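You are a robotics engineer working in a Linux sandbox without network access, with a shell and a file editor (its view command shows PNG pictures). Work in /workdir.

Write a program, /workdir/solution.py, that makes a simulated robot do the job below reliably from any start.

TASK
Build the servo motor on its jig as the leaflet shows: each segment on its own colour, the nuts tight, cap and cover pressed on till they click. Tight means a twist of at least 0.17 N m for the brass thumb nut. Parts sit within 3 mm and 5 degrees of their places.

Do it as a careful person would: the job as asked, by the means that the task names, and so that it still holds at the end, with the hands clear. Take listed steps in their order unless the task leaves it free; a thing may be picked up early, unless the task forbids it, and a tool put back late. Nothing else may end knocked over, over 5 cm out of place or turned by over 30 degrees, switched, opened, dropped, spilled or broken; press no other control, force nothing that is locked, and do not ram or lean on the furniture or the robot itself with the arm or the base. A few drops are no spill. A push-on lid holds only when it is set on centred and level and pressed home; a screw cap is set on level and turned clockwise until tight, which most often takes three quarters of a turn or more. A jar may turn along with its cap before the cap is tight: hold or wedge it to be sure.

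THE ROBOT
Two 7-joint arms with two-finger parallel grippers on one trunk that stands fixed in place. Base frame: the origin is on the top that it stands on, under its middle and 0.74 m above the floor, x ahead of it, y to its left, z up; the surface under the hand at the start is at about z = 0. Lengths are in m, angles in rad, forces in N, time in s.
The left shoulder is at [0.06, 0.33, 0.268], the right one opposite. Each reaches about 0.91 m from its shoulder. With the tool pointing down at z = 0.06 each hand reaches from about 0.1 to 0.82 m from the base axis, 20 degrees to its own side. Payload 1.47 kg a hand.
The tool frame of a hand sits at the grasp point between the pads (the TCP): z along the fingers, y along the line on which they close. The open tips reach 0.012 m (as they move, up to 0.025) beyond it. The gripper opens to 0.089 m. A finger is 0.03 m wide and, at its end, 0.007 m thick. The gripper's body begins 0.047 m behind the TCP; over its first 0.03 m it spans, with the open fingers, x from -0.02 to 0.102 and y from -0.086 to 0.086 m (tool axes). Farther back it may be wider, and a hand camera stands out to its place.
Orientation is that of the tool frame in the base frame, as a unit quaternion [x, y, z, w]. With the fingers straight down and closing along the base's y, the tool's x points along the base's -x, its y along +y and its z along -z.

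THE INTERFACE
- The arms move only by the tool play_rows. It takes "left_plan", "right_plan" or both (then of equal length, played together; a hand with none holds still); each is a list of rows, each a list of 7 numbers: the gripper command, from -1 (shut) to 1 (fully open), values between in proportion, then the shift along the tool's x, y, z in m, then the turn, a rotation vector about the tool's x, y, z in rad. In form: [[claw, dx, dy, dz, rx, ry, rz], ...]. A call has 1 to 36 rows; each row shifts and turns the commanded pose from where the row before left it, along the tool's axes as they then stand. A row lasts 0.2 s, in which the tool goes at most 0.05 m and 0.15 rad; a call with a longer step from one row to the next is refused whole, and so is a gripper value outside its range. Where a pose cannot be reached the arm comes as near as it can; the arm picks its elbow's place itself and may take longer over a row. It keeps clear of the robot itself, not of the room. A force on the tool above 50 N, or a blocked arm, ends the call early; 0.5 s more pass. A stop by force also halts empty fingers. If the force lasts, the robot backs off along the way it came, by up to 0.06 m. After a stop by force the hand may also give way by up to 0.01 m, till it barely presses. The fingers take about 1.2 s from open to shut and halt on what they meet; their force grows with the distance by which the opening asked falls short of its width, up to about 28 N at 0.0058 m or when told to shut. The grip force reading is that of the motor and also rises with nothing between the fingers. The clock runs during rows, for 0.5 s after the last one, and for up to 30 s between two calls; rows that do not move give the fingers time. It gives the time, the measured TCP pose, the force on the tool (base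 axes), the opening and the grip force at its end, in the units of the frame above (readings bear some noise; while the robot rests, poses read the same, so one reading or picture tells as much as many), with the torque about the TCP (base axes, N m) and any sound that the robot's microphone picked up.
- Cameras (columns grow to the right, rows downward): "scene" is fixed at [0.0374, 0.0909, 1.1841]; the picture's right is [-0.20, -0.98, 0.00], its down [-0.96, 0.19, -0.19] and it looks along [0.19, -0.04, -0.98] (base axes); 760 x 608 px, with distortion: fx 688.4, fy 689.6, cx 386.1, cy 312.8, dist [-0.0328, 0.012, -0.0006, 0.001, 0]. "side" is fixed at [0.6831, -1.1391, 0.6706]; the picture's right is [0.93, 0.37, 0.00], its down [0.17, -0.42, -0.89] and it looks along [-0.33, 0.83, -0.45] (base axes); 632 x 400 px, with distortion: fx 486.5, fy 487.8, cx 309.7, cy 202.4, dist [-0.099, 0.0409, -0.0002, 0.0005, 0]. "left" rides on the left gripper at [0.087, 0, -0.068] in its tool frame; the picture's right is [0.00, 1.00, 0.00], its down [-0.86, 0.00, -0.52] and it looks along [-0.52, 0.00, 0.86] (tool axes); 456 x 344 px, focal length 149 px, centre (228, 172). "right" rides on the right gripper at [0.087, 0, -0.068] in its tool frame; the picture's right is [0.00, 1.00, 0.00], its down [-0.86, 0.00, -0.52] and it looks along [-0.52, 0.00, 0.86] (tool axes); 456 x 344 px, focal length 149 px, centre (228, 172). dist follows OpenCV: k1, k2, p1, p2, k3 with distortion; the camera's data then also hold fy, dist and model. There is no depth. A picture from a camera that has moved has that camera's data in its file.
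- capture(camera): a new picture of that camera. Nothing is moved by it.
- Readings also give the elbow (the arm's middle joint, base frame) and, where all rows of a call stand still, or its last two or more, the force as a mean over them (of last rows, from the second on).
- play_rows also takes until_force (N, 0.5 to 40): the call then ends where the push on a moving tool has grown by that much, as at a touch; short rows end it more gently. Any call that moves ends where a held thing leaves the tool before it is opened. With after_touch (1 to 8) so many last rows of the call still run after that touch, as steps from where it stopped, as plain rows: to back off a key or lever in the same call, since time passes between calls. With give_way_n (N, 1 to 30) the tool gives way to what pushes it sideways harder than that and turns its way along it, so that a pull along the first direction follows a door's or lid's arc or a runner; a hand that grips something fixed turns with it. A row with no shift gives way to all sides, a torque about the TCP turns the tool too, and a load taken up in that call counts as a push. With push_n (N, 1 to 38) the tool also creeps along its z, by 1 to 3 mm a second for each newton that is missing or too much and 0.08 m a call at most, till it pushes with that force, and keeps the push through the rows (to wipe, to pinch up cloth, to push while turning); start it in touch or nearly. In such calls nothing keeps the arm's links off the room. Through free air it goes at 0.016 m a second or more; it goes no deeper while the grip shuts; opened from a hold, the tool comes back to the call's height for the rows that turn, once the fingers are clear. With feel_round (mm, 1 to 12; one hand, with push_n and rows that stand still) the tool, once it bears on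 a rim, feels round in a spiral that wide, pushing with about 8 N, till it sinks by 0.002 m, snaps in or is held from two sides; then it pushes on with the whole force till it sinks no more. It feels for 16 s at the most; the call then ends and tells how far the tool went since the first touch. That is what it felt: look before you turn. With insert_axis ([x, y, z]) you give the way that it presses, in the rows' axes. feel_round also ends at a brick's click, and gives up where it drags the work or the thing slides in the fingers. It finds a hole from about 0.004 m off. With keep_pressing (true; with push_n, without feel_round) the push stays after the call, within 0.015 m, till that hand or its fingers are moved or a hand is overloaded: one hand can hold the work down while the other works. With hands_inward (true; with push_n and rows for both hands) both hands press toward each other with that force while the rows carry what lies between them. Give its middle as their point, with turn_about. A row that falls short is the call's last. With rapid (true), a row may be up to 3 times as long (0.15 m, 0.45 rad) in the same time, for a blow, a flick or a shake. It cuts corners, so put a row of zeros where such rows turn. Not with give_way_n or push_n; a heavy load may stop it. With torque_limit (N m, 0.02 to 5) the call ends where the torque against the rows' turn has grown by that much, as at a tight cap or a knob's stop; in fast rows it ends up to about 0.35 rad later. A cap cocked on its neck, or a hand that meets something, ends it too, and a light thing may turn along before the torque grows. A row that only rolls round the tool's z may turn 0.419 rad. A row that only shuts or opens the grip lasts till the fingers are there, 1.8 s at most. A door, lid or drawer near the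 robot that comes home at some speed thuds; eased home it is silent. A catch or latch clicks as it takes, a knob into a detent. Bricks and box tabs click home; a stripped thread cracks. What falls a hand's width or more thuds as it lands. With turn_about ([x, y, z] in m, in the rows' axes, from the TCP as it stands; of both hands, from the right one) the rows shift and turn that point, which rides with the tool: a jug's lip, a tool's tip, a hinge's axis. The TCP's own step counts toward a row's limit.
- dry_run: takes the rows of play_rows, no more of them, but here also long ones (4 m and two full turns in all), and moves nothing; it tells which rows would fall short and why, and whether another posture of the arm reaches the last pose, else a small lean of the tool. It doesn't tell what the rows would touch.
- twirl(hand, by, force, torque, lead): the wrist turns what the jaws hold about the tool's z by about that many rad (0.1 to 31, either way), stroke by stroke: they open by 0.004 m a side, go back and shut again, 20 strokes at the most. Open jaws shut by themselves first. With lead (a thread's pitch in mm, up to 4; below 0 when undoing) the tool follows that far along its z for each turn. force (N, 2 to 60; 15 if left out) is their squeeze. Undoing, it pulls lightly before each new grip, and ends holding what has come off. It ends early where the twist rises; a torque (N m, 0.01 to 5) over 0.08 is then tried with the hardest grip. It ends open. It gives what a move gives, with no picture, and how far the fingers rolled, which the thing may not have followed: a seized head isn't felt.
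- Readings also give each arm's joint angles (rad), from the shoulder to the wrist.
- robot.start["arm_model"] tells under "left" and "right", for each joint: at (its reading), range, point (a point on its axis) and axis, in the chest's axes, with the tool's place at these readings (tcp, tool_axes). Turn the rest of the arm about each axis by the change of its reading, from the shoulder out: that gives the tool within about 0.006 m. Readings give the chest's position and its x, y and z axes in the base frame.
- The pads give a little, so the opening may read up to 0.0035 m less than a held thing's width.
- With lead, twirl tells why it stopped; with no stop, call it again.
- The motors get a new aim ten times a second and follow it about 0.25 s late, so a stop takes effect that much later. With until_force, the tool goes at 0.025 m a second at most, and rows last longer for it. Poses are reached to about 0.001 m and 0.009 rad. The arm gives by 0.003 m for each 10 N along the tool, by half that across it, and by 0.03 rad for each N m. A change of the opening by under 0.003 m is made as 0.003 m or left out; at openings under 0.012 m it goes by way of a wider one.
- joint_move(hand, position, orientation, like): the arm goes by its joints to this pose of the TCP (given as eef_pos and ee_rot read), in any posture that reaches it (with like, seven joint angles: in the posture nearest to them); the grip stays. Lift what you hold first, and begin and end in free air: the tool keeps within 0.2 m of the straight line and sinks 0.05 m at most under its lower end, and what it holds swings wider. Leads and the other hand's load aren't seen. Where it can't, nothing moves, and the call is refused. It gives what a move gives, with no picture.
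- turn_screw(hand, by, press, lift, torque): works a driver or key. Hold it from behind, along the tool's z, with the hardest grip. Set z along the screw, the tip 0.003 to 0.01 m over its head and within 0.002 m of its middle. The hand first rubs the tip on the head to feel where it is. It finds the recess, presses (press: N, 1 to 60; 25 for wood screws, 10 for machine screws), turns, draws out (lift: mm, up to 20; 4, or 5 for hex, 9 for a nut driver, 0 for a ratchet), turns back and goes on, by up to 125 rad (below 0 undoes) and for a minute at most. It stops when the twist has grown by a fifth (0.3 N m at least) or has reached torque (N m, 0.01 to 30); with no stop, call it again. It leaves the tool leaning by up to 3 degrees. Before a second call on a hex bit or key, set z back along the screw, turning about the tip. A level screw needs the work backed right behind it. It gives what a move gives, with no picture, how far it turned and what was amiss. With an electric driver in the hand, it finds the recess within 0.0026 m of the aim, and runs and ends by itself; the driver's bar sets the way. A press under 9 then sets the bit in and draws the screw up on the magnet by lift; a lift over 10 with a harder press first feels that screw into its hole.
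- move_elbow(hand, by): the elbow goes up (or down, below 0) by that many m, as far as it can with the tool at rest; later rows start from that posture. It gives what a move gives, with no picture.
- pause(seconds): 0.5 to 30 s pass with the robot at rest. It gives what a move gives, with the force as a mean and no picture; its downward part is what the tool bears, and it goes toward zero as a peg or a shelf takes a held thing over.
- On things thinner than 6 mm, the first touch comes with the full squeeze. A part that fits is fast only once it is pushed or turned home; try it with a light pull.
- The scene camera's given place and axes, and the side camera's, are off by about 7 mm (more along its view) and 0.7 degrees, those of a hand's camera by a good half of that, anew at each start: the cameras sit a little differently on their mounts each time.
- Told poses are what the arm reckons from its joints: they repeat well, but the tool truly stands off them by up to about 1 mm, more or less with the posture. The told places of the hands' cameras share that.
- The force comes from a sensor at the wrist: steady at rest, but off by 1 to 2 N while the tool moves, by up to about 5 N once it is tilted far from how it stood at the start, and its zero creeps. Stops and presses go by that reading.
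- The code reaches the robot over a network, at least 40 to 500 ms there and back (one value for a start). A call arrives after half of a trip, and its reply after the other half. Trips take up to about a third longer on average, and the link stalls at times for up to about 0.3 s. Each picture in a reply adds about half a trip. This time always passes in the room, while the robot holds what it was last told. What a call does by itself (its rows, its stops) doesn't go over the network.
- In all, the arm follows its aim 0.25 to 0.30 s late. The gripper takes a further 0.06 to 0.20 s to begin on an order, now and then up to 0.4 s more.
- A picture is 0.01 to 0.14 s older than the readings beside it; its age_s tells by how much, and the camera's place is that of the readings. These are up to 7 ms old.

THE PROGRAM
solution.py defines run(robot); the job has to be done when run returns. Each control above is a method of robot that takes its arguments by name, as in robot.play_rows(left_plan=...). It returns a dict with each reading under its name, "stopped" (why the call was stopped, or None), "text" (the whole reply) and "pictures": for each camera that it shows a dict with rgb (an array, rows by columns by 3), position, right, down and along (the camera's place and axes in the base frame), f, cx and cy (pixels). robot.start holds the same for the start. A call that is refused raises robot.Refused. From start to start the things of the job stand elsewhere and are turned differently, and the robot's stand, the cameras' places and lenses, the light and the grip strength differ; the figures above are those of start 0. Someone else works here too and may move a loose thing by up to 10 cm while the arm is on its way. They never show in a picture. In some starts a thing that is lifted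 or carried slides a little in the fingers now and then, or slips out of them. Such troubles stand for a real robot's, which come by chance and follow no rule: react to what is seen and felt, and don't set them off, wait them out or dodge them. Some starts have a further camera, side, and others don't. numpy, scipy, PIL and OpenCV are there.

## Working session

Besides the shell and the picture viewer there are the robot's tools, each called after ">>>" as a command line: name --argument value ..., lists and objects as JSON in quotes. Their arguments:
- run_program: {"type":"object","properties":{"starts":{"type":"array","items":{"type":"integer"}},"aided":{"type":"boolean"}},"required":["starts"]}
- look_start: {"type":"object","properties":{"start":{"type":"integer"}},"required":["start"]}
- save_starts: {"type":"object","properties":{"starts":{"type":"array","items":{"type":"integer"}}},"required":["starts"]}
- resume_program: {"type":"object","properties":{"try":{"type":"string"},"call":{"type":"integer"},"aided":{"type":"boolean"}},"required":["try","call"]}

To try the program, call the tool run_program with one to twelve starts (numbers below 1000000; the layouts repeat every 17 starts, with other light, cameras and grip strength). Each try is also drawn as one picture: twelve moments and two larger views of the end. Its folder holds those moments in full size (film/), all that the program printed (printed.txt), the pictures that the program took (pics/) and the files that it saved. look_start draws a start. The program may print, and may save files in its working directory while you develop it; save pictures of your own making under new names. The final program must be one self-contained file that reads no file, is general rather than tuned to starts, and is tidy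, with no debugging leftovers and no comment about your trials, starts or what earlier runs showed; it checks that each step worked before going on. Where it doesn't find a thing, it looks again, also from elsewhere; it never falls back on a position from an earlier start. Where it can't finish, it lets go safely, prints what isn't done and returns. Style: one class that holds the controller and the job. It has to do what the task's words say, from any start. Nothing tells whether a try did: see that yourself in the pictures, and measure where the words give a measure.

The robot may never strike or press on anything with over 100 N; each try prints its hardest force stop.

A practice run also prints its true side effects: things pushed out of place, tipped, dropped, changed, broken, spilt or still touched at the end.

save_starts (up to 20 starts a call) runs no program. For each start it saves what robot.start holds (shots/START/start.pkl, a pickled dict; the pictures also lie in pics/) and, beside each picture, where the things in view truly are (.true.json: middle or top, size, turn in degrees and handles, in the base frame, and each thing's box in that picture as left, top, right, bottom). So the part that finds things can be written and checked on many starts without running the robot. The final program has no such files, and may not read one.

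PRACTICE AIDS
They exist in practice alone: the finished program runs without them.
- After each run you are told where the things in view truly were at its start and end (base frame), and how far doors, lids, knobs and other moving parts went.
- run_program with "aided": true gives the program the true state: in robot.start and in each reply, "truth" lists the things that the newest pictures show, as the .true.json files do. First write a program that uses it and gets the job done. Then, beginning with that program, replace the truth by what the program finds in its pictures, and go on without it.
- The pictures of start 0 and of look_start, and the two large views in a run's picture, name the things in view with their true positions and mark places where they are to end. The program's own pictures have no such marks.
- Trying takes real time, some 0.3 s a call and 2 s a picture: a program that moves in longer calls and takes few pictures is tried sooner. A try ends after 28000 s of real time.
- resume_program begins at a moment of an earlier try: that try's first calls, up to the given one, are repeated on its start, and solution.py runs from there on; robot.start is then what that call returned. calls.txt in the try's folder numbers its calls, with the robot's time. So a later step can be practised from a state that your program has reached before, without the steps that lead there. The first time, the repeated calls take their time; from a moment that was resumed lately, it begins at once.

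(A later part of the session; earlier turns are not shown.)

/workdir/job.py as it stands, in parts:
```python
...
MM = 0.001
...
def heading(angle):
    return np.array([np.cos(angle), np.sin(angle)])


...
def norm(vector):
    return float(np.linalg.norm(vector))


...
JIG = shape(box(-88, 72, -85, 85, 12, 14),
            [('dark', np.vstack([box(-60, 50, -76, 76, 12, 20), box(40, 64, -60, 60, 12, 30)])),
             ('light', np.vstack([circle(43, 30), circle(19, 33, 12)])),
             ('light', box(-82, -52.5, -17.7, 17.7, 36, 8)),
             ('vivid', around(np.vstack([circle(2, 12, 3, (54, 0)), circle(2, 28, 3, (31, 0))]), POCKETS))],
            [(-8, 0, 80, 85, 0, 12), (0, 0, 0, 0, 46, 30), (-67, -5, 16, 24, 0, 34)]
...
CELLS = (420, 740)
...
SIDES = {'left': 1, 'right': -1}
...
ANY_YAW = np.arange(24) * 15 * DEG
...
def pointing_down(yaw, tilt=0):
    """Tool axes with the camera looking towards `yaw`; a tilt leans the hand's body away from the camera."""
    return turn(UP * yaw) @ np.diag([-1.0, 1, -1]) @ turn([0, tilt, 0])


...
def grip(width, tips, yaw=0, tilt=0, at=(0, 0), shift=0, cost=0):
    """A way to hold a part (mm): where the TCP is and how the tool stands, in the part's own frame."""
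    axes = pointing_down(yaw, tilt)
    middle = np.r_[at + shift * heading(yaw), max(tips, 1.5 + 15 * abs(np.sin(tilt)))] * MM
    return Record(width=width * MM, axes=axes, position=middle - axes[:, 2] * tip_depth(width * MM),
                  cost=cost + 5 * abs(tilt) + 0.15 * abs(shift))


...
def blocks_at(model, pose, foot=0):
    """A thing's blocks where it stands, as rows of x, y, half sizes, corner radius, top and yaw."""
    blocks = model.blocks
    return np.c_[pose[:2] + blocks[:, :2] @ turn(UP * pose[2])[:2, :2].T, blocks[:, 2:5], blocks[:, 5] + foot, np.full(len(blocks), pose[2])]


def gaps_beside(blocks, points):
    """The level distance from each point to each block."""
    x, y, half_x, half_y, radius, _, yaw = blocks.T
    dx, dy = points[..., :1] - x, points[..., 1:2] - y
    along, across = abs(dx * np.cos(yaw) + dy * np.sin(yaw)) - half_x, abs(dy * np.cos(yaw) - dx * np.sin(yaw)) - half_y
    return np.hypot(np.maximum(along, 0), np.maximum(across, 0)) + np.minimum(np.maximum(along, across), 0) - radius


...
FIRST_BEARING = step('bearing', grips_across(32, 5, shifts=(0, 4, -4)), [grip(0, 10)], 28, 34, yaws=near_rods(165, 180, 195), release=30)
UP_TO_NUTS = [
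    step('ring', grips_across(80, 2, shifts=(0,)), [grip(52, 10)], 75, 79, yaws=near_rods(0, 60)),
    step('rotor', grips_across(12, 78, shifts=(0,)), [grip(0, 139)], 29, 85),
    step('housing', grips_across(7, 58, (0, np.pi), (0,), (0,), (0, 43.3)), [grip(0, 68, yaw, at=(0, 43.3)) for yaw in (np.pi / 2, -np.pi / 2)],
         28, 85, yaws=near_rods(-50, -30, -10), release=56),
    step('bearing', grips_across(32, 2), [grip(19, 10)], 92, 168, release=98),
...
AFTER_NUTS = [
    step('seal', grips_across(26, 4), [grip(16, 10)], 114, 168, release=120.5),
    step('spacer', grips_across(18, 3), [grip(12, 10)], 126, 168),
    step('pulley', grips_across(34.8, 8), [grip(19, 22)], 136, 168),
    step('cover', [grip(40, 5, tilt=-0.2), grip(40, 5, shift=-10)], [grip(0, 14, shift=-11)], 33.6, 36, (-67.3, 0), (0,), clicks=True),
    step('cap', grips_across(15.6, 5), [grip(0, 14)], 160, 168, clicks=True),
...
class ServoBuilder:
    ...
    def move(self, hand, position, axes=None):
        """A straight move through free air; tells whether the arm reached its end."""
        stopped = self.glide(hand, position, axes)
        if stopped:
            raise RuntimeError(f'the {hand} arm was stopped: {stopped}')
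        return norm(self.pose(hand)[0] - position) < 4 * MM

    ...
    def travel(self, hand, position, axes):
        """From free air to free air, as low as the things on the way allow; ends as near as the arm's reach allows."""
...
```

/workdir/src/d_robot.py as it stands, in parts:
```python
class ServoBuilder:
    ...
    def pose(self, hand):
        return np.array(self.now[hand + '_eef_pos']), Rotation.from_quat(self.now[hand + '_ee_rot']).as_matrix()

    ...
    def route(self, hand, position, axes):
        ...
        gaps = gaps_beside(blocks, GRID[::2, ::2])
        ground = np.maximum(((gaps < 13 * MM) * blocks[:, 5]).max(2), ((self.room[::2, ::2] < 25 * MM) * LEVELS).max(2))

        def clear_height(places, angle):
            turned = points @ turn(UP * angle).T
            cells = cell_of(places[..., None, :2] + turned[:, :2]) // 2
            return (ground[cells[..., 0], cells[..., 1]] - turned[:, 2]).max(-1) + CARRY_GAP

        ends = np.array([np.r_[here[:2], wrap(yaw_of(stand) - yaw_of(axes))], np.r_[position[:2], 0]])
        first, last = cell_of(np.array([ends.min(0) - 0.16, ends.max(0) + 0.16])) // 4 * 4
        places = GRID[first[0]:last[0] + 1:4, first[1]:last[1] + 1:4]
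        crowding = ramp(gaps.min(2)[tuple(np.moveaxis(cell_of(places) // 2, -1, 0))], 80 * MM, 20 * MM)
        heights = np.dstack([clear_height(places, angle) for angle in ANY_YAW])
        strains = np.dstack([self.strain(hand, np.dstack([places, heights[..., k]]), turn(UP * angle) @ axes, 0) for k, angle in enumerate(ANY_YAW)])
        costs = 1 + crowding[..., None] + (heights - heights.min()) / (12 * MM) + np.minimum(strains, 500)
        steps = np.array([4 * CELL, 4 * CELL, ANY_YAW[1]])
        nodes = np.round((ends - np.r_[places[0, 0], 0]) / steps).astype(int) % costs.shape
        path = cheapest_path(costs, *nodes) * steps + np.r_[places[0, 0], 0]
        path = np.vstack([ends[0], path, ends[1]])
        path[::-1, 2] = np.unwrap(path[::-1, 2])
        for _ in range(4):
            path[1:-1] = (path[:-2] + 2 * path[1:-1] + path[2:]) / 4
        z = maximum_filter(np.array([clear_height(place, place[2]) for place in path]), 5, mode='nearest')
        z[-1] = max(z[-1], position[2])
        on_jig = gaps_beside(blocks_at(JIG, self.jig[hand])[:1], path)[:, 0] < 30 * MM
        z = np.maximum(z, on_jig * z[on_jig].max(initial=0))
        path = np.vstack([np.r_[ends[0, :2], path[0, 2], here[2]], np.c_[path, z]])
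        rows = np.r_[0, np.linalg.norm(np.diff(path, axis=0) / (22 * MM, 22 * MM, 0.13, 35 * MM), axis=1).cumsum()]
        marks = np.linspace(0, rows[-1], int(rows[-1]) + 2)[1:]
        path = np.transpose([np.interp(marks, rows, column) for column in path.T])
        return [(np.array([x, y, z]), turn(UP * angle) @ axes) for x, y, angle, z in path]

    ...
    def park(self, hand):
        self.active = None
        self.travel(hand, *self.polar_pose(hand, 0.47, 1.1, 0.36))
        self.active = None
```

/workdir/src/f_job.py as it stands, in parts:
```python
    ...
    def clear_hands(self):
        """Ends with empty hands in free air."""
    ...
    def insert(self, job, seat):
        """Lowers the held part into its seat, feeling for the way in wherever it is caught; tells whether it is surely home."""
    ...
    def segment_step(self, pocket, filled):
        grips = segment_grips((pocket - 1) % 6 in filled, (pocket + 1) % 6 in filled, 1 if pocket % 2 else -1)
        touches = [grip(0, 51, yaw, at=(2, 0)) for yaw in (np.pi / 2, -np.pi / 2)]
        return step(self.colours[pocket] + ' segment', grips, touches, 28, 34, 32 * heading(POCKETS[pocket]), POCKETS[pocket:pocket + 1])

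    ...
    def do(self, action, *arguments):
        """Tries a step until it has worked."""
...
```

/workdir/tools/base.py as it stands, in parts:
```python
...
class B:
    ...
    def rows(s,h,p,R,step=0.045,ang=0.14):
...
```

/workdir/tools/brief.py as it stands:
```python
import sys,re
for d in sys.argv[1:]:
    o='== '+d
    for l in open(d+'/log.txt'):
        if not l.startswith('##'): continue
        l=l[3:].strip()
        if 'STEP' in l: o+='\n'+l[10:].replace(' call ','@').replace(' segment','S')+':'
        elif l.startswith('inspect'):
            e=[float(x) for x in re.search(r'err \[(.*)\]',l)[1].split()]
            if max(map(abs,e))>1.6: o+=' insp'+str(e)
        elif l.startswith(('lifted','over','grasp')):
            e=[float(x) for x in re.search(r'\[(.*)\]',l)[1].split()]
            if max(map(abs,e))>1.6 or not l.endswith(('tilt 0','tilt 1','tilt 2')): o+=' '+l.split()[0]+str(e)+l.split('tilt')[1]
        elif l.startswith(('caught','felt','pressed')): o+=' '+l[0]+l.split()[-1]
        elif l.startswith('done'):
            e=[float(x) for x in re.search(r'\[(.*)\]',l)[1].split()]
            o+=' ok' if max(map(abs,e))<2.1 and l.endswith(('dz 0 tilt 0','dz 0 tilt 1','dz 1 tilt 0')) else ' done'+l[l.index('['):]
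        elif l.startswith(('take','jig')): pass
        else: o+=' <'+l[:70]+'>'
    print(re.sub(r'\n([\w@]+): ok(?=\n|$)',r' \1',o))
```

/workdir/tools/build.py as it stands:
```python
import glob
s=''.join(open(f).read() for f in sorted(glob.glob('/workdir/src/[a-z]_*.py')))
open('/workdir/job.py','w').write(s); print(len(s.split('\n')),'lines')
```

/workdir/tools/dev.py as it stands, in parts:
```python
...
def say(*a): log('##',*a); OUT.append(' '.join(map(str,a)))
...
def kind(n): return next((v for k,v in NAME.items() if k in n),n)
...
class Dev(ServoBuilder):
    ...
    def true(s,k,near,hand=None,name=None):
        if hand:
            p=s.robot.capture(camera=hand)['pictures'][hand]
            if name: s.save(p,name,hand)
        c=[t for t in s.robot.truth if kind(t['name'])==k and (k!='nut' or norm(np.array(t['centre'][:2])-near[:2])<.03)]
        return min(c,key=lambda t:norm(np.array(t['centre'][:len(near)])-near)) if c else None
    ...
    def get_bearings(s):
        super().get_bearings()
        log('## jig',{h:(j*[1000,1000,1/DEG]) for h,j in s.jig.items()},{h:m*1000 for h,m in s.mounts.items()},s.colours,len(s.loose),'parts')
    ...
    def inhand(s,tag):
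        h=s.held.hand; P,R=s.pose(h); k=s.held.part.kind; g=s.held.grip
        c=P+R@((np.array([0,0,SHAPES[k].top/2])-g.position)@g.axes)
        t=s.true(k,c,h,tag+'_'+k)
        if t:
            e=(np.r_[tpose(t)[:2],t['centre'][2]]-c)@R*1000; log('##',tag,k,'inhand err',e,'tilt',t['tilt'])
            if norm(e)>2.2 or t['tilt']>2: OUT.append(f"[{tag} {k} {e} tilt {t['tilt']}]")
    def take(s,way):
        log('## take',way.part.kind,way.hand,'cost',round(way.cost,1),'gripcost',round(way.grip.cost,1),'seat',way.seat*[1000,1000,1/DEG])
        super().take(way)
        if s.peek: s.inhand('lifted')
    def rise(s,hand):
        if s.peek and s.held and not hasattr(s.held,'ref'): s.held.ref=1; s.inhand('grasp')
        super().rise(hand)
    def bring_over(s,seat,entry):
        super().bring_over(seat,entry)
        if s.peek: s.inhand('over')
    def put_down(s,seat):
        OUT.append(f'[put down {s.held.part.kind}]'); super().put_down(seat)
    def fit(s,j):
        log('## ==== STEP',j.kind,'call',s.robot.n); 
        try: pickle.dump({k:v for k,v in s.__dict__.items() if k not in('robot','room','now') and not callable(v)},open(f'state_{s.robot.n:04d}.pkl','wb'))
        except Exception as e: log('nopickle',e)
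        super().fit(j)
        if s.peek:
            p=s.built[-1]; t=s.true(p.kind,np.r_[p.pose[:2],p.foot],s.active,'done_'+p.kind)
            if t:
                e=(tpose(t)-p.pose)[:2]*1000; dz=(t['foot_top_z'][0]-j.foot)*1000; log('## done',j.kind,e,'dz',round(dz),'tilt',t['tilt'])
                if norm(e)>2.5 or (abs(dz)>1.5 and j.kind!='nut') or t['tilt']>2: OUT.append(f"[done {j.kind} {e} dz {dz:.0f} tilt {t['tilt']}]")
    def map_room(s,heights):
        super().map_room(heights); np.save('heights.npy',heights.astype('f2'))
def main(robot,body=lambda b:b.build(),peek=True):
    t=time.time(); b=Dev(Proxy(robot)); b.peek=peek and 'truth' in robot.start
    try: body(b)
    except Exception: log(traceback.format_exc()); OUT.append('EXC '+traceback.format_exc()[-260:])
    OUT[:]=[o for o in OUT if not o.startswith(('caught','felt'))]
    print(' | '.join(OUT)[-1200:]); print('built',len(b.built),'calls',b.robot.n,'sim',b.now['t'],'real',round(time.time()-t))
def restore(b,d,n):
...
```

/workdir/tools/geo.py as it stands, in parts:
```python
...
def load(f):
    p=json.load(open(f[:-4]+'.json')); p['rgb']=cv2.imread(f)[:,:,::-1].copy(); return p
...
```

View /tmp/routes.png

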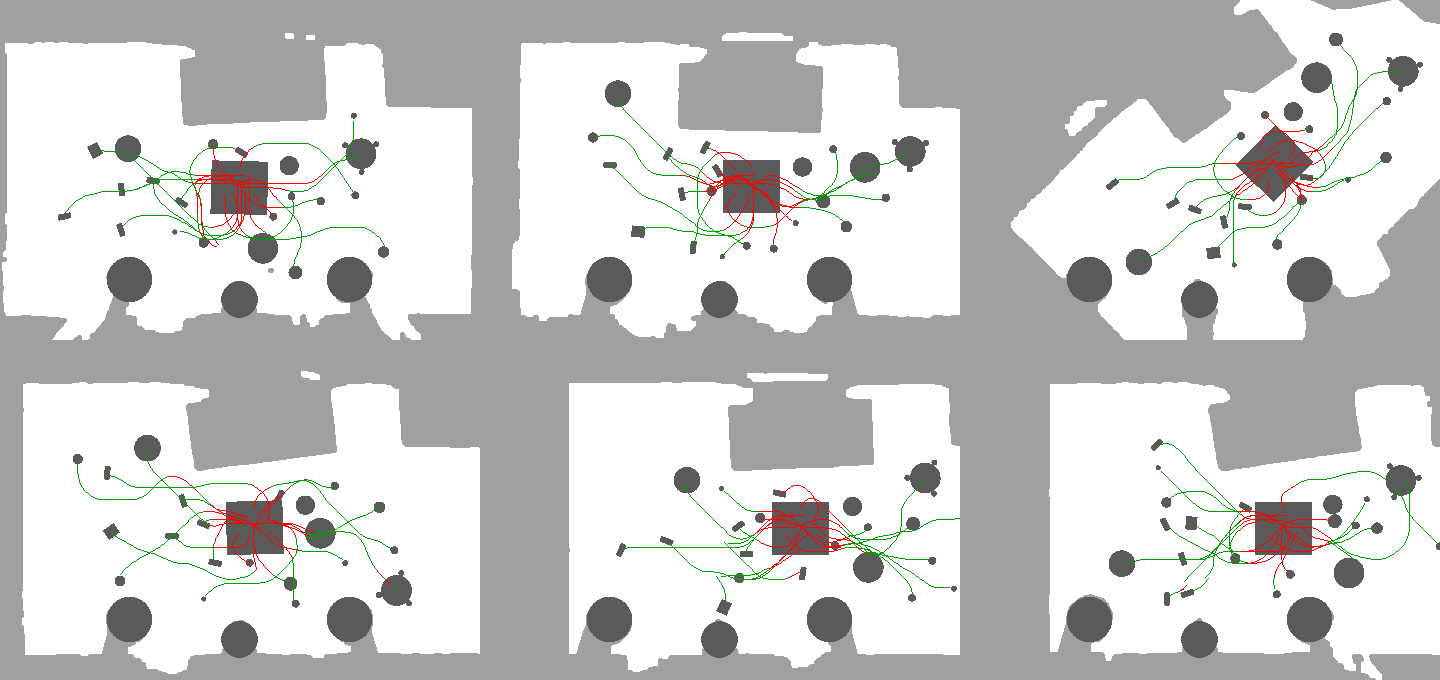

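```bash
cd /workdir && python3 - <<'E'
p='/workdir/src/d_robot.py'; s=open(p).read()
s=s.replace('''        heights = np.dstack([clear_height(places, angle) for angle in ANY_YAW])
''','''        heights = np.dstack([np.maximum(clear_height(places, angle), on_jig(places) * max(here[2], position[2])) for angle in ANY_YAW])
''')
s=s.replace('''        ends = np.array([np.r_[here[:2]''','''        def on_jig(places):
            return gaps_beside(blocks_at(JIG, self.jig[hand])[:1], places)[..., 0] < 30 * MM

        ends = np.array([np.r_[here[:2]''')
s=s.replace('''        on_jig = gaps_beside(blocks_at(JIG, self.jig[hand])[:1], path)[:, 0] < 30 * MM
        z = np.maximum(z, on_jig * z[on_jig].max(initial=0))
''','''        z = np.maximum(z, on_jig(path) * z[on_jig(path)].max(initial=0))
''')
open(p,'w').write(s)
p='/workdir/src/f_job.py'; s=open(p).read()
s=s.replace("grip(0, 51, yaw, at=(2, 0))","grip(0, 51, yaw, at=(3, 0))")
open(p,'w').write(s)
p='/workdir/tools/dev.py'; s=open(p).read()
s=s.replace('''        if s.peek: s.inhand('lifted')
    def rise(s,hand):
        if s.peek and s.held and not hasattr(s.held,'ref'): s.held.ref=1; s.inhand('grasp')
        super().rise(hand)
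    def bring_over(s,seat,entry):
        super().bring_over(seat,entry)
        if s.peek: s.inhand('over')
''','''        s.t_take=s.now['t']
        if s.peek: s.inhand('grasp')
    def come_down(s,hand,position,axes,spare=0):
        r=super().come_down(hand,position,axes,spare)
        if s.peek and s.held: s.inhand('over')
        return r
    def note(s,hand,reply,aim=None):
        held=s.held
        try: return super().note(hand,reply,aim)
        except RuntimeError:
            P=s.pose(hand)[0]; say(f"SLIP {held.part.kind} after {s.now['t']-getattr(s,'t_take',0):.0f}s foot {(P[2]-held.grip.position[2])*1000:.0f} d_jig {norm(P[:2]-s.jig[hand][:2])*1000:.0f}")
            if s.peek:
                t=s.true(held.part.kind,P[:2],hand,'slip')
                if t: say('->',(np.array(t['centre'])-np.r_[P[:2],0])*1000,'tilt',t['tilt'])
            raise
''')
s=s.replace("if kind(t['name'])==k and (k!='nut' or norm(np.array(t['centre'][:2])-near[:2])<.03)]","if kind(t['name'])==k and (k!='nut' or name=='slip' or norm(np.array(t['centre'][:2])-near[:2])<.03)]")
s=s.replace("if isinstance(v,Rec)","").replace("(abs(dz)>1.5 and j.kind!='nut')","abs(dz)>1.5")
s=s.replace("'caught','felt'))]","'caught','felt')) and 'slipped out' not in o]").replace("[-1200:]","[-700:]")
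open(p,'w').write(s)
E
python3 tools/build.py; cat > solution.py <<'E'
import sys; sys.path.insert(0,'/workdir/tools'); import dev
from dev import *
def body(b):
    b.get_bearings()
    for j in [FIRST_BEARING]+UP_TO_NUTS[1:5]+AFTER_NUTS: b.do(b.fit,j)
    b.clear_hands(); b.park(b.active)
def run(robot): dev.main(robot,body)
E
```

```text
1292 lines
```

>>> run_program --starts '[1,6,7]' --aided true

```text
start 1: the program ran to its end; ended at 691 s after 401 calls; force stops 0; side effects: none; picture: runs/040_start1/film.png
truly, at the start (base frame, m): motor bearing middle [0.415, 0.511, 0.005], turned 90.0 degrees; motor bearing middle [0.149, 0.433, 0.005], turned 52.0 degrees; yellow stator segment middle [0.256, 0.605, 0.026], turned -27.0 degrees; green stator segment middle [0.319, 0.46, 0.026], turned -93.0 degrees; red stator segment middle [0.386, 0.264, 0.026], turned -166.0 degrees; yellow stator segment middle [0.258, 0.251, 0.026], turned 132.0 degrees; green stator segment middle [0.341, 0.56, 0.026], turned 105.0 degrees; red stator segment middle [0.308, 0.315, 0.026], turned -146.0 degrees; orange bus ring middle [0.583, 0.515, 0.005], turned -129.0 degrees; blue stator housing middle [0.121, -0.12, 0.034], turned -114.0 degrees; servo rotor middle [0.274, -0.052, 0.07], turned -87.0 degrees; front shield middle [0.571, -0.186, 0.014], turned -148.0 degrees; brown lip seal middle [0.247, -0.371, 0.005], turned 78.0 degrees; black shaft spacer middle [0.241, 0.089, 0.005], turned 29.0 degrees; toothed pulley middle [0.365, -0.288, 0.011], turned -151.0 degrees; brass thumb nut middle [0.433, 0.058, 0.007], turned 83.0 degrees
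truly, at the end (base frame, m): motor bearing middle [0.34, 0.15, 0.033], turned 45.0 degrees; motor bearing middle [0.34, 0.15, 0.097], turned -58.0 degrees; yellow stator segment middle [0.256, 0.605, 0.026], turned -27.0 degrees; green stator segment middle [0.319, 0.46, 0.026], turned -93.0 degrees; red stator segment middle [0.386, 0.264, 0.026], turned -166.0 degrees; yellow stator segment middle [0.258, 0.251, 0.026], turned 132.0 degrees; green stator segment middle [0.341, 0.56, 0.026], turned 105.0 degrees; red stator segment middle [0.308, 0.315, 0.026], turned -146.0 degrees; orange bus ring middle [0.583, 0.515, 0.005], turned -129.0 degrees; blue stator housing middle [0.34, 0.15, 0.062], turned -81.0 degrees; servo rotor middle [0.34, 0.15, 0.099], turned -53.0 degrees; front shield middle [0.349, 0.15, 0.106], turned -90.0 degrees; brown lip seal middle [0.34, 0.15, 0.119], turned 178.0 degrees; black shaft spacer middle [0.34, 0.15, 0.131], turned -91.0 degrees; toothed pulley middle [0.34, 0.15, 0.147], turned -103.0 degrees; brass thumb nut middle [0.433, 0.058, 0.007], turned 83.0 degrees
pressed 4.7 | the housing is not in its place | [grasp housing [ 3.3 -0.4  1.3] tilt 2] | [put down housing] | [over housing [ 6.8 -0.3  2.2] tilt 1] | pressed 0.0 | the bearing is no longer where it was seen
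built 10 calls 401 sim 691.4 real 668

start 6: the program ran to its end; ended at 752 s after 414 calls; force stops 0; side effects: sm cap is still touched; picture: runs/040_start6/film.png
truly, at the start (base frame, m): motor bearing middle [0.175, 0.358, 0.005], turned 65.0 degrees; motor bearing middle [0.54, 0.484, 0.005], turned -171.0 degrees; yellow stator segment middle [0.34, 0.107, 0.026], turned 165.0 degrees; green stator segment middle [0.427, -0.118, 0.026], turned 59.0 degrees; red stator segment middle [0.229, 0.071, 0.026], turned -9.0 degrees; yellow stator segment middle [0.497, 0.397, 0.026], turned 88.0 degrees; green stator segment middle [0.306, 0.203, 0.026], turned 176.0 degrees; red stator segment middle [0.415, 0.168, 0.026], turned -73.0 degrees; orange bus ring middle [0.572, 0.276, 0.005], turned 96.0 degrees; blue stator housing middle [0.316, -0.242, 0.034], turned 76.0 degrees; servo rotor middle [0.166, -0.152, 0.07], turned -112.0 degrees; front shield middle [0.14, -0.477, 0.014], turned 134.0 degrees; brown lip seal middle [0.458, -0.286, 0.005], turned 68.0 degrees; black shaft spacer middle [0.226, -0.317, 0.005], turned 2.0 degrees; toothed pulley middle [0.396, -0.42, 0.011], turned 67.0 degrees; brass thumb nut middle [0.231, -0.031, 0.007], turned 134.0 degrees
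truly, at the end (base frame, m): motor bearing middle [0.34, -0.05, 0.097], turned -8.0 degrees; yellow stator segment middle [0.34, 0.107, 0.026], turned 165.0 degrees; green stator segment middle [0.427, -0.118, 0.026], turned 59.0 degrees; red stator segment middle [0.229, 0.071, 0.026], turned -9.0 degrees; yellow stator segment middle [0.497, 0.397, 0.026], turned 88.0 degrees; green stator segment middle [0.306, 0.203, 0.026], turned 176.0 degrees; red stator segment middle [0.415, 0.168, 0.026], turned -73.0 degrees; orange bus ring middle [0.572, 0.276, 0.005], turned 96.0 degrees; blue stator housing middle [0.34, -0.05, 0.062], turned 100.0 degrees; servo rotor middle [0.34, -0.05, 0.099], turned -127.0 degrees; front shield middle [0.348, -0.05, 0.106], turned -90.0 degrees; brown lip seal middle [0.34, -0.05, 0.119], turned 127.0 degrees; black shaft spacer middle [0.341, -0.05, 0.131], turned 47.0 degrees; toothed pulley middle [0.341, -0.05, 0.147], turned 126.0 degrees; brass thumb nut middle [0.231, -0.031, 0.007], turned 134.0 degrees; brass thumb nut middle [0.267, -0.463, 0.007], turned 27.0 degrees
 carry the cap there | [put down cap] | the left arm cannot carry the cap there | [put down cap] | the left arm cannot carry the cap there | [put down cap] | the left arm cannot carry the cap there | [put down cap] | the left arm cannot carry the cap there | [put down cap] | the left arm cannot carry the cap there | [put down cap] | the left arm cannot carry the cap there | [put down cap] | the left arm cannot carry the cap there | EXC (position + UP * spare, axes)
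    ~~~~~~~~~~^^^^^^^^^^^^^^^^^^^^^^^^^^^^^
  File "/workdir/job.py", line 849, in carry
    raise RuntimeError(f'the {hand} arm cannot carry the {self.held.part.kind} there')
RuntimeError: the left arm cannot carry the cap there

built 9 calls 414 sim 752.2 real 685

start 7: the program ran to its end; ended at 704 s after 364 calls; force stops 1, the hardest at 55 N; side effects: none; picture: runs/040_start7/film.png
truly, at the start (base frame, m): motor bearing middle [0.363, -0.122, 0.005], turned -96.0 degrees; motor bearing middle [0.181, -0.057, 0.005], turned -23.0 degrees; yellow stator segment middle [0.264, 0.297, 0.026], turned 68.0 degrees; green stator segment middle [0.255, -0.08, 0.026], turned 5.0 degrees; red stator segment middle [0.293, 0.159, 0.026], turned -18.0 degrees; yellow stator segment middle [0.437, -0.18, 0.026], turned 167.0 degrees; green stator segment middle [0.34, -0.055, 0.026], turned 33.0 degrees; red stator segment middle [0.199, -0.25, 0.026], turned -99.0 degrees; orange bus ring middle [0.474, 0.098, 0.005], turned -50.0 degrees; blue stator housing middle [0.214, -0.446, 0.034], turned -51.0 degrees; servo rotor middle [0.346, -0.581, 0.07], turned 140.0 degrees; front shield middle [0.485, -0.609, 0.014], turned -1.0 degrees; brown lip seal middle [0.281, -0.348, 0.005], turned -128.0 degrees; black shaft spacer middle [0.151, -0.703, 0.005], turned 81.0 degrees; toothed pulley middle [0.373, -0.759, 0.011], turned 178.0 degrees; brass thumb nut middle [0.235, -0.639, 0.007], turned 48.0 degrees
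truly, at the end (base frame, m): motor bearing middle [0.34, -0.25, 0.097], turned -140.0 degrees; motor bearing middle [0.34, -0.25, 0.033], turned -53.0 degrees; yellow stator segment middle [0.264, 0.297, 0.026], turned 68.0 degrees; green stator segment middle [0.255, -0.08, 0.026], turned 5.0 degrees; red stator segment middle [0.293, 0.159, 0.026], turned -18.0 degrees; yellow stator segment middle [0.437, -0.18, 0.026], turned 167.0 degrees; green stator segment middle [0.34, -0.055, 0.026], turned 33.0 degrees; red stator segment middle [0.199, -0.25, 0.026], turned -99.0 degrees; orange bus ring middle [0.474, 0.098, 0.005], turned -50.0 degrees; blue stator housing middle [0.34, -0.25, 0.062], turned -99.0 degrees; servo rotor middle [0.34, -0.25, 0.099], turned -153.0 degrees; front shield middle [0.336, -0.242, 0.106], turned 30.0 degrees; brown lip seal middle [0.34, -0.25, 0.119], turned -21.0 degrees; black shaft spacer middle [0.339, -0.25, 0.131], turned 19.0 degrees; toothed pulley middle [0.339, -0.25, 0.147], turned -29.0 degrees; brass thumb nut middle [0.235, -0.639, 0.007], turned 48.0 degrees
[put down cover] | the left arm was stopped: stopped (left hand): the force on the tool passed its limit at 55 N (the readings are from after the stop); the commanded pose is now the measured one
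built 10 calls 364 sim 703.6 real 625
```

```bash
cd /workdir && python3 tools/brief.py runs/040_start{1,6,7}; cat > /tmp/sec.sh <<'E'
# sec.sh run 'STEP x' nlines [nth]
awk -v p="$2" -v n=$3 -v k=${4:-1} '$0~p{c++; if(c==k)f=1} f&&n-->0' /workdir/runs/$1/log.txt | grep -v capture | sed -E 's/ t=[0-9]+//; s/play_ //; s/\[[0-9]+\] ?//; s/  +/ /g; s/until_force/uf/; s/\[ /[/' | cut -c1-${W:-170}
E
chmod +x /tmp/sec.sh; /tmp/sec.sh 040_start1 'STEP cover' 60 | tail -42
```

```text
== runs/040_start1
bearing@73: f-0.1 ok rotor@101
housing@122: f6.3 p4.7 <the housing is not in its place>
housing@153: grasp[3.3, -0.4, 1.3] 2 over[6.8, -0.3, 2.2] 1 f6.3 p0.0 ok
bearing@203: insp[58.5, -8.0] <the bearing is no longer where it was seen>
bearing@208: insp[-0.6, -1.8] grasp[1.7, -0.3, -0.6] 0 over[1.8, 0.5, -0.9] 0 c125.8 f0.0 ok shield@246
seal@272: f0.5 ok spacer@301 pulley@322
cover@343:
cap@371: c166.3
== runs/040_start6
bearing@77: <the fingers did not close on the bearing>
bearing@89: over[-2.1, 0.6, -0.5] 0 c32.2 f0.8 ok rotor@128
housing@153: <SLIP housing after 7s foot 11 d_jig 211> <-> [-3.8 10.8 34. ] tilt 0> <the housing slipped out of the fingers>
housing@167: over[0.5, 2.7, 7.6] 3 f-0.3 ok
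bearing@204: c126.3 f0.9 ok
shield@237: c111.4 ok
seal@265: f-0.1 ok spacer@293 pulley@314
cover@335: c35.4
cap@364: <the left arm cannot carry the cap there> <the left arm cannot carry the cap there> <the left arm cannot carry the cap there> <the left arm cannot carry the cap there> <the left arm cannot carry the cap there> <the left arm cannot carry the cap there> <the left arm cannot carry the cap there> <the left arm cannot carry the cap there>
== runs/040_start7
bearing@75: f-0.5 ok rotor@104
housing@128: over[0.4, 1.8, 0.5] 1 f0.0 ok
bearing@157: f0.3 ok shield@186
seal@208: c125.2 f0.1 ok spacer@238 pulley@260
cover@281:
cap@330: <the left arm was stopped: stopped (left hand): the force on the tool p>
cap@334:
353 l [432.4 592.2 60.3] y=-161 w=50.2 F=[-0.8, 0.4, -0.4] 
354 l [432.3 592.2 27.8] y=-161 w=49.8 F=[-0.7, 0.9, -0.5] {'uf': 6} 
355 l [432.3 592.2 28.2] y=-161 w=39.9 F=[-0.8, 1.0, -0.2] 
357 l [432.7 592.3 35.5] y=-161 w=39.9 F=[-1.0, 0.5, -1.0] 
358 l [432.7 592. 52.3] y=-161 w=39.9 F=[-0.9, 0.9, -0.7] 
359 l [180.4 196.3 85.5] y=133 w=39.9 F=[-0.9, 0.4, -0.8] 
360 l [268.5 151.4 144. ] y=-0 w=39.9 F=[-0.8, 0.5, -0.9] 
361 l [268.4 151.2 144.1] y=-0 w=39.9 F=[-0.7, 0.6, -1.0] 
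362 l [268.4 151.2 144.1] y=-0 w=39.9 F=[-0.7, 0.4, -0.9] 
363 l [268.2 151.4 69. ] y=0 w=39.9 F=[-0.1, 0.4, -0.7] {'uf': 6} 
365 l [268.1 150.2 62.4] y=-0 w=39.9 F=[-1.3, 0.1, 1.9] {'uf': 4} row 6: TOUCH
366 l [268. 150.4 62.4] y=-0 w=39.9 F=[-1.5, 0.3, 0.9] {'uf': 10} row 5: TOUCH
367 l [267.7 150.3 61.1] y=-0 w=39.9 F=[-2.8, -2.0, -2.1] {'uf': 20} row 8: TOUCH heard: snap
368 l [267.7 150.2 61. ] y=-0 w=46.0 F=[-0.6, 0.2, -0.4] 
370 l [269. 150.8 69.2] y=-0 w=46.0 F=[-0.5, 0.4, -0.8] 
371 l [268.2 151.4 150.2] y=-0 w=46.0 F=[-0.4, 0.0, -0.6] 
## ==== STEP cap call 371
372 l [268.2 151.5 176.4] y=-0 w=46.0 F=[-0.6, 0.4, -0.1] 
373 joint l [81.6 206.3 174.8] y=151 w=46.0 F=[-0.3, 0.2, -1.2] [1.1, -0.9, -0.1, 2.9, 0.2, 1.6, 0.5] 
374 l [81.4 206.6 68.7] y=151 w=46.0 F=[-0.8, 0.5, -1.2] 
## take cap left cost 2.5 gripcost 1.8 seat [340.3 150.6 149.8]
376 l [81.6 206.6 68.8] y=151 w=25.8 F=[-0.7, 0.5, -1.3] 
377 l [90. 194.4 69. ] y=151 w=25.8 F=[-1.1, 0.9, -1.1] 
378 joint l [85.1 194.2 69.2] y=105 w=25.8 F=[-0.6, 0.5, -1.0] [1.3, -0.6, 0.0, 3.1, 0.0, 1.1, 0.0] 
379 l [84.1 196.9 62.3] y=105 w=25.8 F=[-0.6, 0.8, -0.5] 
380 l [83.8 197.3 30.3] y=105 w=25.8 F=[-0.5, 0.7, -0.6] {'uf': 6} 
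381 l [83.8 197.3 30.3] y=105 w=16.0 F=[-0.5, 0.7, -0.8] 
383 l [84.2 197. 37. ] y=105 w=16.0 F=[-0.4, 0.8, -1.1] 
384 l [84. 197.1 53.6] y=105 w=16.0 F=[-0.5, 0.3, -1.1] 
385 l [347.8 146.6 208.6] y=150 w=16.0 F=[-0.6, 1.0, -1.1] 
386 l [347.4 146.5 208.9] y=150 w=16.0 F=[-0.8, 1.0, -1.0] 
387 l [347.5 146.2 206.7] y=150 w=16.0 F=[-0.4, 0.6, -0.7] 
388 l [347.5 146.2 203.2] y=150 w=16.0 F=[-0.6, 0.6, -0.7] {'uf': 6} 
390 l [347.7 146. 196.6] y=150 w=16.0 F=[-1.1, 1.1, -0.3] {'uf': 4} row 7: TOUCH
## caught cap 166.3
391 l [347.6 148.9 190.3] y=151 w=15.6 F=[-1.1, 0.0, 5.3] {'push_n': 6, 'feel_round': 4} the left tool went since the first touch: [-0.0007, 0.0032, 0.0]
392 l [347.6 149. 190.4] y=151 w=15.6 F=[-1.1, -0.4, -0.1] {'uf': 4} row 2: TOUCH
393 l [347.2 149.3 190.4] y=151 w=15.6 F=[-0.7, -1.9, 0.5] {'uf': 10} row 7: TOUCH
394 l [348.8 148.2 188. ] y=151 w=15.6 F=[-3.2, -1.4, 18.4] {'uf': 20} heard: snap
395 l [348.4 148.4 187.9] y=151 w=22.0 F=[-0.6, 0.3, -0.5] 
397 l [346.1 149.6 186.7] y=151 w=22.0 F=[-0.2, 0.4, 0.8] 
398 l [346.4 150.6 227.7] y=151 w=22.0 F=[-0.7, 0.5, -0.7] 
```

```bash
cd /workdir && W=260 /tmp/sec.sh 040_start6 'STEP cap' 24 | tail -13; echo; grep -B9 -A3 'passed its limit' runs/040_start7/log.txt | cut -c1-200; echo; /tmp/sec.sh 040_start1 'STEP housing' 50 | tail -36
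```

```text
373 l [120.3 106.2 29.7] y=105 w=16.1 F=[0.5, 0.0, 0.4] 
375 l [120.1 106.6 37.3] y=105 w=16.1 F=[0.4, 0.2, 0.2] 
376 l [119.9 107. 222. ] y=105 w=16.1 F=[0.4, 0.2, 0.1] 
377 l [120.6 106.7 651.1] y=105 w=16.1 F=[0.5, 0.2, 0.0] left hand out of reach, approached as far as the arm can: row 13 (row 13: the arm is stretched; short by 0.02 m and 0.0 rad)
378 l [120.5 106.8 651.2] y=105 w=16.1 F=[0.5, 0.3, 0.2] left hand out of reach, approached as far as the arm can: row 1 (row 1: the arm is stretched; short by 0.035 m and 0.0 rad)
379 l [120.5 106.8 651.2] y=105 w=16.1 F=[0.4, 0.2, 0.1] left hand out of reach, approached as far as the arm can: row 1 (row 1: the arm is stretched; short by 0.035 m and 0.0 rad)
380 l [120.5 106.8 651.2] y=105 w=16.1 F=[0.4, 0.3, 0.1] left hand out of reach, approached as far as the arm can: row 1 (row 1: the arm is stretched; short by 0.035 m and 0.0 rad)
## the left arm cannot carry the cap there
381 l [121.6 108. 651.1] y=105 w=16.1 F=[0.4, 0.1, 0.0] left hand out of reach, approached as far as the arm can: row 2 (row 2: the arm is stretched; short by 0.005 m and 0.0 rad)
382 l [121.5 108.2 651.5] y=106 w=16.1 F=[0.2, 0.1, 0.2] left hand out of reach, approached as far as the arm can: row 1 (row 1: the arm is stretched; short by 0.019 m and 0.0 rad)
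383 l [121.4 108.2 651.4] y=105 w=16.1 F=[0.3, 0.2, 0.3] left hand out of reach, approached as far as the arm can: row 1 (row 1: the arm is stretched; short by 0.03 m and 0.017 rad)
384 l [121.4 108.2 651.4] y=105 w=16.1 F=[0.4, 0.2, 0.2] left hand out of reach, approached as far as the arm can: row 1 (row 1: the arm is stretched; short by 0.03 m and 0.017 rad)
385 l [121.4 108.2 651.4] y=105 w=16.1 F=[0.4, 0.1, 0.2] left hand out of reach, approached as far as the arm can: row 1 (row 1: the arm is stretched; short by 0.03 m and 0.017 rad)

324 t=633 play_ l [ 268.  -249.5   62.5] y=-0 w=40.0 F=[0.5, 0.1, 0.8] {'until_force': 4}  [554] row 6: TOUCH
325 t=636 play_ l [ 267.9 -249.5   62.5] y=-0 w=40.0 F=[0.8, -0.6, 1.3] {'until_force': 10}  [556] row 8: TOUCH
326 t=639 play_ l [ 268.5 -249.5   61.4] y=0 w=40.0 F=[0.9, -1.4, -1.4] {'until_force': 20}  [559] row 11: TOUCH heard: snap
327 t=640 play_ l [ 267.8 -249.1   61.8] y=0 w=46.0 F=[-0.3, 0.3, 0.3]   [560] 
328 capture left
329 t=642 play_ l [ 267.9 -249.1   68.6] y=0 w=46.0 F=[0.3, -0.3, -0.3]   [561] 
330 t=644 play_ l [ 267.8 -249.1  148.3] y=0 w=46.0 F=[0.6, 0.2, -0.4]   [562] 
## ==== STEP cap call 330
331 t=645 play_ l [ 267.9 -249.1  147.9] y=0 w=46.0 F=[0.7, 0.2, -0.5]   [563]  left hand out of reach, approached as far as the arm can: row 1 (row 1: the arm would meet the other arm; short by 0.026
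332 t=646 joint l [ 291.4 -225.6  163.8] y=11 w=46.0 F=[-3.7, -5.6, -0.9]  [1.0, 0.5, 0.3, 1.6, -0.3, 1.1, -1.6] [566] stopped: the force on the tool passed its limit at 55 N (the readings are from af
## the left arm was stopped: stopped (left hand): the force on the tool passed its limit at 55 N (the readings are from after the stop); the commanded pose is now the measured one
333 t=647 play_ l [ 278.4 -229.8  164.5] y=9 w=46.0 F=[1.6, 1.2, -3.5]   [568] row 1: the arm was blocked (upper arm on the other arm) the right upper arm leant on something, up to 22 N
334 t=649 play_ l [ 291.  -226.1  206.3] y=9 w=46.0 F=[0.4, 0.1, -0.5]   [569]  the right upper arm leant on something, up to 8 N
## ==== STEP cap call 334

## grasp housing inhand err [0.6 -1.1 -0.2] tilt 0
132 l [151.9 -88.6 90.5] y=135 w=7.2 F=[-1.0, 0.1, -2.5] 
133 l [151.2 -89.2 106.9] y=135 w=7.2 F=[-0.8, 0.0, -2.3] 
134 l [362.7 188. 262. ] y=150 w=7.2 F=[-1.2, -0.2, -2.6] 
135 l [362.7 188.3 261.1] y=150 w=7.2 F=[-1.1, 0.1, -2.6] 
136 l [362.5 187.7 208. ] y=150 w=7.2 F=[-1.0, 0.4, -2.0] 
137 l [362.3 187.6 172.8] y=150 w=7.2 F=[-0.9, 0.0, -2.3] {'uf': 6} 
## over housing inhand err [0.6 -0.9 0.2] tilt 1
139 l [362.7 187.9 138.8] y=150 w=7.2 F=[-0.9, -0.1, -2.3] {'uf': 4} 
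140 l [362.8 187.8 138.9] y=150 w=12.9 F=[-1.0, 0.0, -0.2] 
141 l [362.1 188. 145.4] y=150 w=12.9 F=[-0.7, -0.1, 0.1] 
142 l [362.5 187.5 194.8] y=150 w=12.9 F=[-0.9, -0.1, -0.5] 
143 l [362.4 187.4 194.5] y=150 w=0.0 F=[-0.9, 0.0, -0.4] 
144 l [362.4 187.5 220. ] y=150 w=0.0 F=[-0.7, 0.0, -0.5] 
145 joint l [373.5 122. 219.5] y=140 w=0.0 F=[-1.1, 0.5, -0.7] [0.6, -0.3, -0.0, 2.4, 0.0, 1.1, -0.1] 
146 l [373.2 122.1 182.4] y=140 w=0.0 F=[-1.1, 0.3, -0.5] 
147 l [373.5 122.4 126.6] y=140 w=0.0 F=[-1.3, 0.8, 3.1] {'uf': 6} 
148 l [373.7 122.8 126.6] y=140 w=0.0 F=[-0.6, -0.2, 0.1] {'uf': 4} row 3: TOUCH
## felt housing 6.3
149 l [374.7 122.2 125.9] y=140 w=0.0 F=[-0.5, -0.2, 0.8] {'uf': 12} row 6: TOUCH
150 l [374.3 122.4 130.8] y=140 w=0.0 F=[-1.2, 0.7, -0.2] 
151 l [374. 121.9 125. ] y=140 w=0.0 F=[-1.3, 0.1, 0.1] {'uf': 4} row 6: TOUCH
## pressed 4.7
## the housing is not in its place
152 l [373.7 122.7 132.5] y=140 w=0.0 F=[-1.0, 0.3, -0.7] 
153 l [373.4 122.3 149.2] y=140 w=0.0 F=[-1.0, 0.5, -0.5] 
## ==== STEP housing call 153
## take housing left cost 6.2 gripcost 2.5 seat [267. -123. 120.]
154 l [373.5 122.4 149. ] y=140 w=16.7 F=[-0.9, 0.4, -0.5] 
155 l [373.3 122.7 223.4] y=140 w=16.7 F=[-0.8, 0.4, -0.7] 
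156 joint l [373.3 181.9 223.7] y=150 w=16.7 F=[-1.2, 0.4, -0.7] [0.5, 0.0, -0.0, 2.0, -0.0, 1.6, -0.1] 
157 l [372.7 182.2 198.4] y=150 w=16.7 F=[-1.5, 0.0, -0.8] 
158 l [372.2 182.1 110.3] y=150 w=16.7 F=[-1.1, 0.6, -0.4] {'uf': 6} 
159 l [370.7 182.8 111. ] y=149 w=7.2 F=[-5.0, 2.9, 3.3] 
## grasp housing inhand err [3.3 -0.4 1.3] tilt 2
161 l [371.7 182.3 116.9] y=150 w=6.8 F=[-3.0, 0.7, -1.7] 
```

```bash
cd /workdir && python3 -c "
import pickle,numpy as np
cal=pickle.load(open('v/survey_cal.pkl','rb'))
print([ (l,np.round(cal[l][1]*[100,100,57.3]).astype(int).tolist()) for l in range(17)])"
cat > solution.py <<'E'
import sys; sys.path.insert(0,'/workdir/tools'); import dev
from dev import *
def sweep(b,hand,pts):
    here,ax=b.aims[hand]; rows=[]
    for p in pts: rows.append([1.0,*((p-here)@ax).round(4).tolist(),0,0,0]); here=p
    t=b.robot.r.dry_run(**{hand+'_plan':rows})['text']; m=re.search(r'row (\d+)',t)
    return (int(m[1])-1 if m and 'short' in t else None),t
def body(b):
    b.map_room(np.zeros(CELLS,'f4'))
    for hand in SIDES: b.move(hand,np.r_[b.pose(hand)[0][:2],.36])
    b.park('left'); S=b.arms['right'].shoulder[:2]
    for br in (0.35,):
      for away in (2.75,-2.75,2.2,-2.2,1.5,-1.5,0):
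        for tilt in (0,-.2):
            ax=pointing_down(br+np.pi+away,tilt); b.travel('right',np.r_[S+.36*heading(br),.3],ax); o=[]
            for z in (.03,.07,.15,.21,.28):
                rs=np.arange(.36,.06,-.01); k,t=sweep(b,'right',[np.r_[S+r*heading(br),z] for r in rs]); o.append(round(rs[k]*100) if k is not None else None)
            print('own',away,tilt,o)
    b.park('right')
    for ang in (0.35,.8,1.3):
        for yaw in (0,.8,-2.0,3.1):
            ax=pointing_down(yaw); p0=np.r_[S+.3*heading(ang),.25]
            try: b.travel('left',p0,ax)
            except Exception as e: print(ang,yaw,str(e)[:50]); continue
            o=[]
            for z in (.03,.15,.22):
                rs=np.arange(.3,.06,-.01); k,t=sweep(b,'left',[np.r_[S+r*heading(ang),z] for r in rs]); o.append((round(rs[k]*100),'other' in t[:200]) if k is not None else None)
            print('other',ang,yaw,o)
def run(robot): dev.main(robot,body)
E
```

```text
[(0, [34, 0, -1]), (1, [34, 15, 0]), (2, [35, -10, 0]), (3, [34, -14, 0]), (4, [41, -22, 45]), (5, [34, -14, 0]), (6, [34, -5, 1]), (7, [34, -24, 0]), (8, [35, 4, 0]), (9, [34, -25, 0]), (10, [29, -14, 1]), (11, [34, -5, 361]), (12, [34, -15, 0]), (13, [34, -14, 0]), (14, [29, -9, 0]), (15, [34, -10, 1]), (16, [34, -10, 0])]
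```

>>> run_program --starts '[7]'

```text
start 7: the program ran to its end; ended at 139 s after 149 calls; force stops 0; side effects: none; picture: runs/041_start7/film.png
truly, at the start (base frame, m): motor bearing middle [0.363, -0.122, 0.005], turned -96.0 degrees; motor bearing middle [0.181, -0.057, 0.005], turned -23.0 degrees; yellow stator segment middle [0.264, 0.297, 0.026], turned 68.0 degrees; green stator segment middle [0.255, -0.08, 0.026], turned 5.0 degrees; red stator segment middle [0.293, 0.159, 0.026], turned -18.0 degrees; yellow stator segment middle [0.437, -0.18, 0.026], turned 167.0 degrees; green stator segment middle [0.34, -0.055, 0.026], turned 33.0 degrees; red stator segment middle [0.199, -0.25, 0.026], turned -99.0 degrees; orange bus ring middle [0.474, 0.098, 0.005], turned -50.0 degrees; blue stator housing middle [0.214, -0.446, 0.034], turned -51.0 degrees; servo rotor middle [0.346, -0.581, 0.07], turned 140.0 degrees; front shield middle [0.485, -0.609, 0.014], turned -1.0 degrees; brown lip seal middle [0.281, -0.348, 0.005], turned -128.0 degrees; black shaft spacer middle [0.151, -0.703, 0.005], turned 81.0 degrees; toothed pulley middle [0.373, -0.759, 0.011], turned 178.0 degrees; brass thumb nut middle [0.235, -0.639, 0.007], turned 48.0 degrees
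truly, at the end (base frame, m): motor bearing middle [0.363, -0.122, 0.005], turned -96.0 degrees; motor bearing middle [0.181, -0.057, 0.005], turned -23.0 degrees; yellow stator segment middle [0.264, 0.297, 0.026], turned 68.0 degrees; green stator segment middle [0.255, -0.08, 0.026], turned 5.0 degrees; red stator segment middle [0.293, 0.159, 0.026], turned -18.0 degrees; yellow stator segment middle [0.437, -0.18, 0.026], turned 167.0 degrees; green stator segment middle [0.34, -0.055, 0.026], turned 33.0 degrees; red stator segment middle [0.199, -0.25, 0.026], turned -99.0 degrees; orange bus ring middle [0.474, 0.098, 0.005], turned -50.0 degrees; blue stator housing middle [0.214, -0.446, 0.034], turned -51.0 degrees; servo rotor middle [0.346, -0.581, 0.07], turned 140.0 degrees; front shield middle [0.485, -0.609, 0.014], turned -1.0 degrees; brown lip seal middle [0.281, -0.348, 0.005], turned -128.0 degrees; black shaft spacer middle [0.151, -0.703, 0.005], turned 81.0 degrees; toothed pulley middle [0.373, -0.759, 0.011], turned 178.0 degrees; brass thumb nut middle [0.235, -0.639, 0.007], turned 48.0 degrees
own 2.75 0 [17, 16, 15, 15, 9]
own 2.75 -0.2 [21, 20, 17, 17, 9]
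own -2.75 0 [19, 18, 15, 16, 9]
own -2.75 -0.2 [23, 24, 17, 18, 10]
own 2.2 0 [17, 15, 12, 13, 12]
own 2.2 -0.2 [21, 19, 13, 14, 12]
own -2.2 0 [18, 15, 11, 13, 11]
own -2.2 -0.2 [20, 18, 14, 13, 11]
own 1.5 0 [17, 15, 14, 15, 12]
own 1.5 -0.2 [16, 15, 14, 15, 12]
own -1.5 0 [17, 15, 14, 15, 12]
own -1.5 -0.2 [16, 15, 14, 15, 12]
own 0 0 [17, 15, 12, 11, 7]
own 0 -0.2 [12, 10, 10, 9, 8]
other 0.35 0 [(17, True), (23, True), (24, True)]
other 0.35 0.8 [(17, True), (17, True), (17, True)]
other 0.35 -2.0 [(17, True), (17, True), (18, True)]
other 0.35 3.1 [(17, True), (18, True), (19, True)]
other 0.8 0 [(17, True), (18, True), (18, True)]
other 0.8 0.8 [(17, True), (23, True), (24, True)]
other 0.8 -2.0 [(17, True), (19, True), (19, True)]
other 0.8 3.1 [(17, True), (18, True), (19, True)]
other 1.3 0 [(15, False), (16, True), (19, True)]
other 1.3 0.8 [(15, False), (15, True), (16, True)]
other 1.3 -2.0 [(13, True), (15, True), (16, True)]
other 1.3 3.1 [(15, False), (16, True), (19, True)]

built 0 calls 43 sim 137.9 real 98
```

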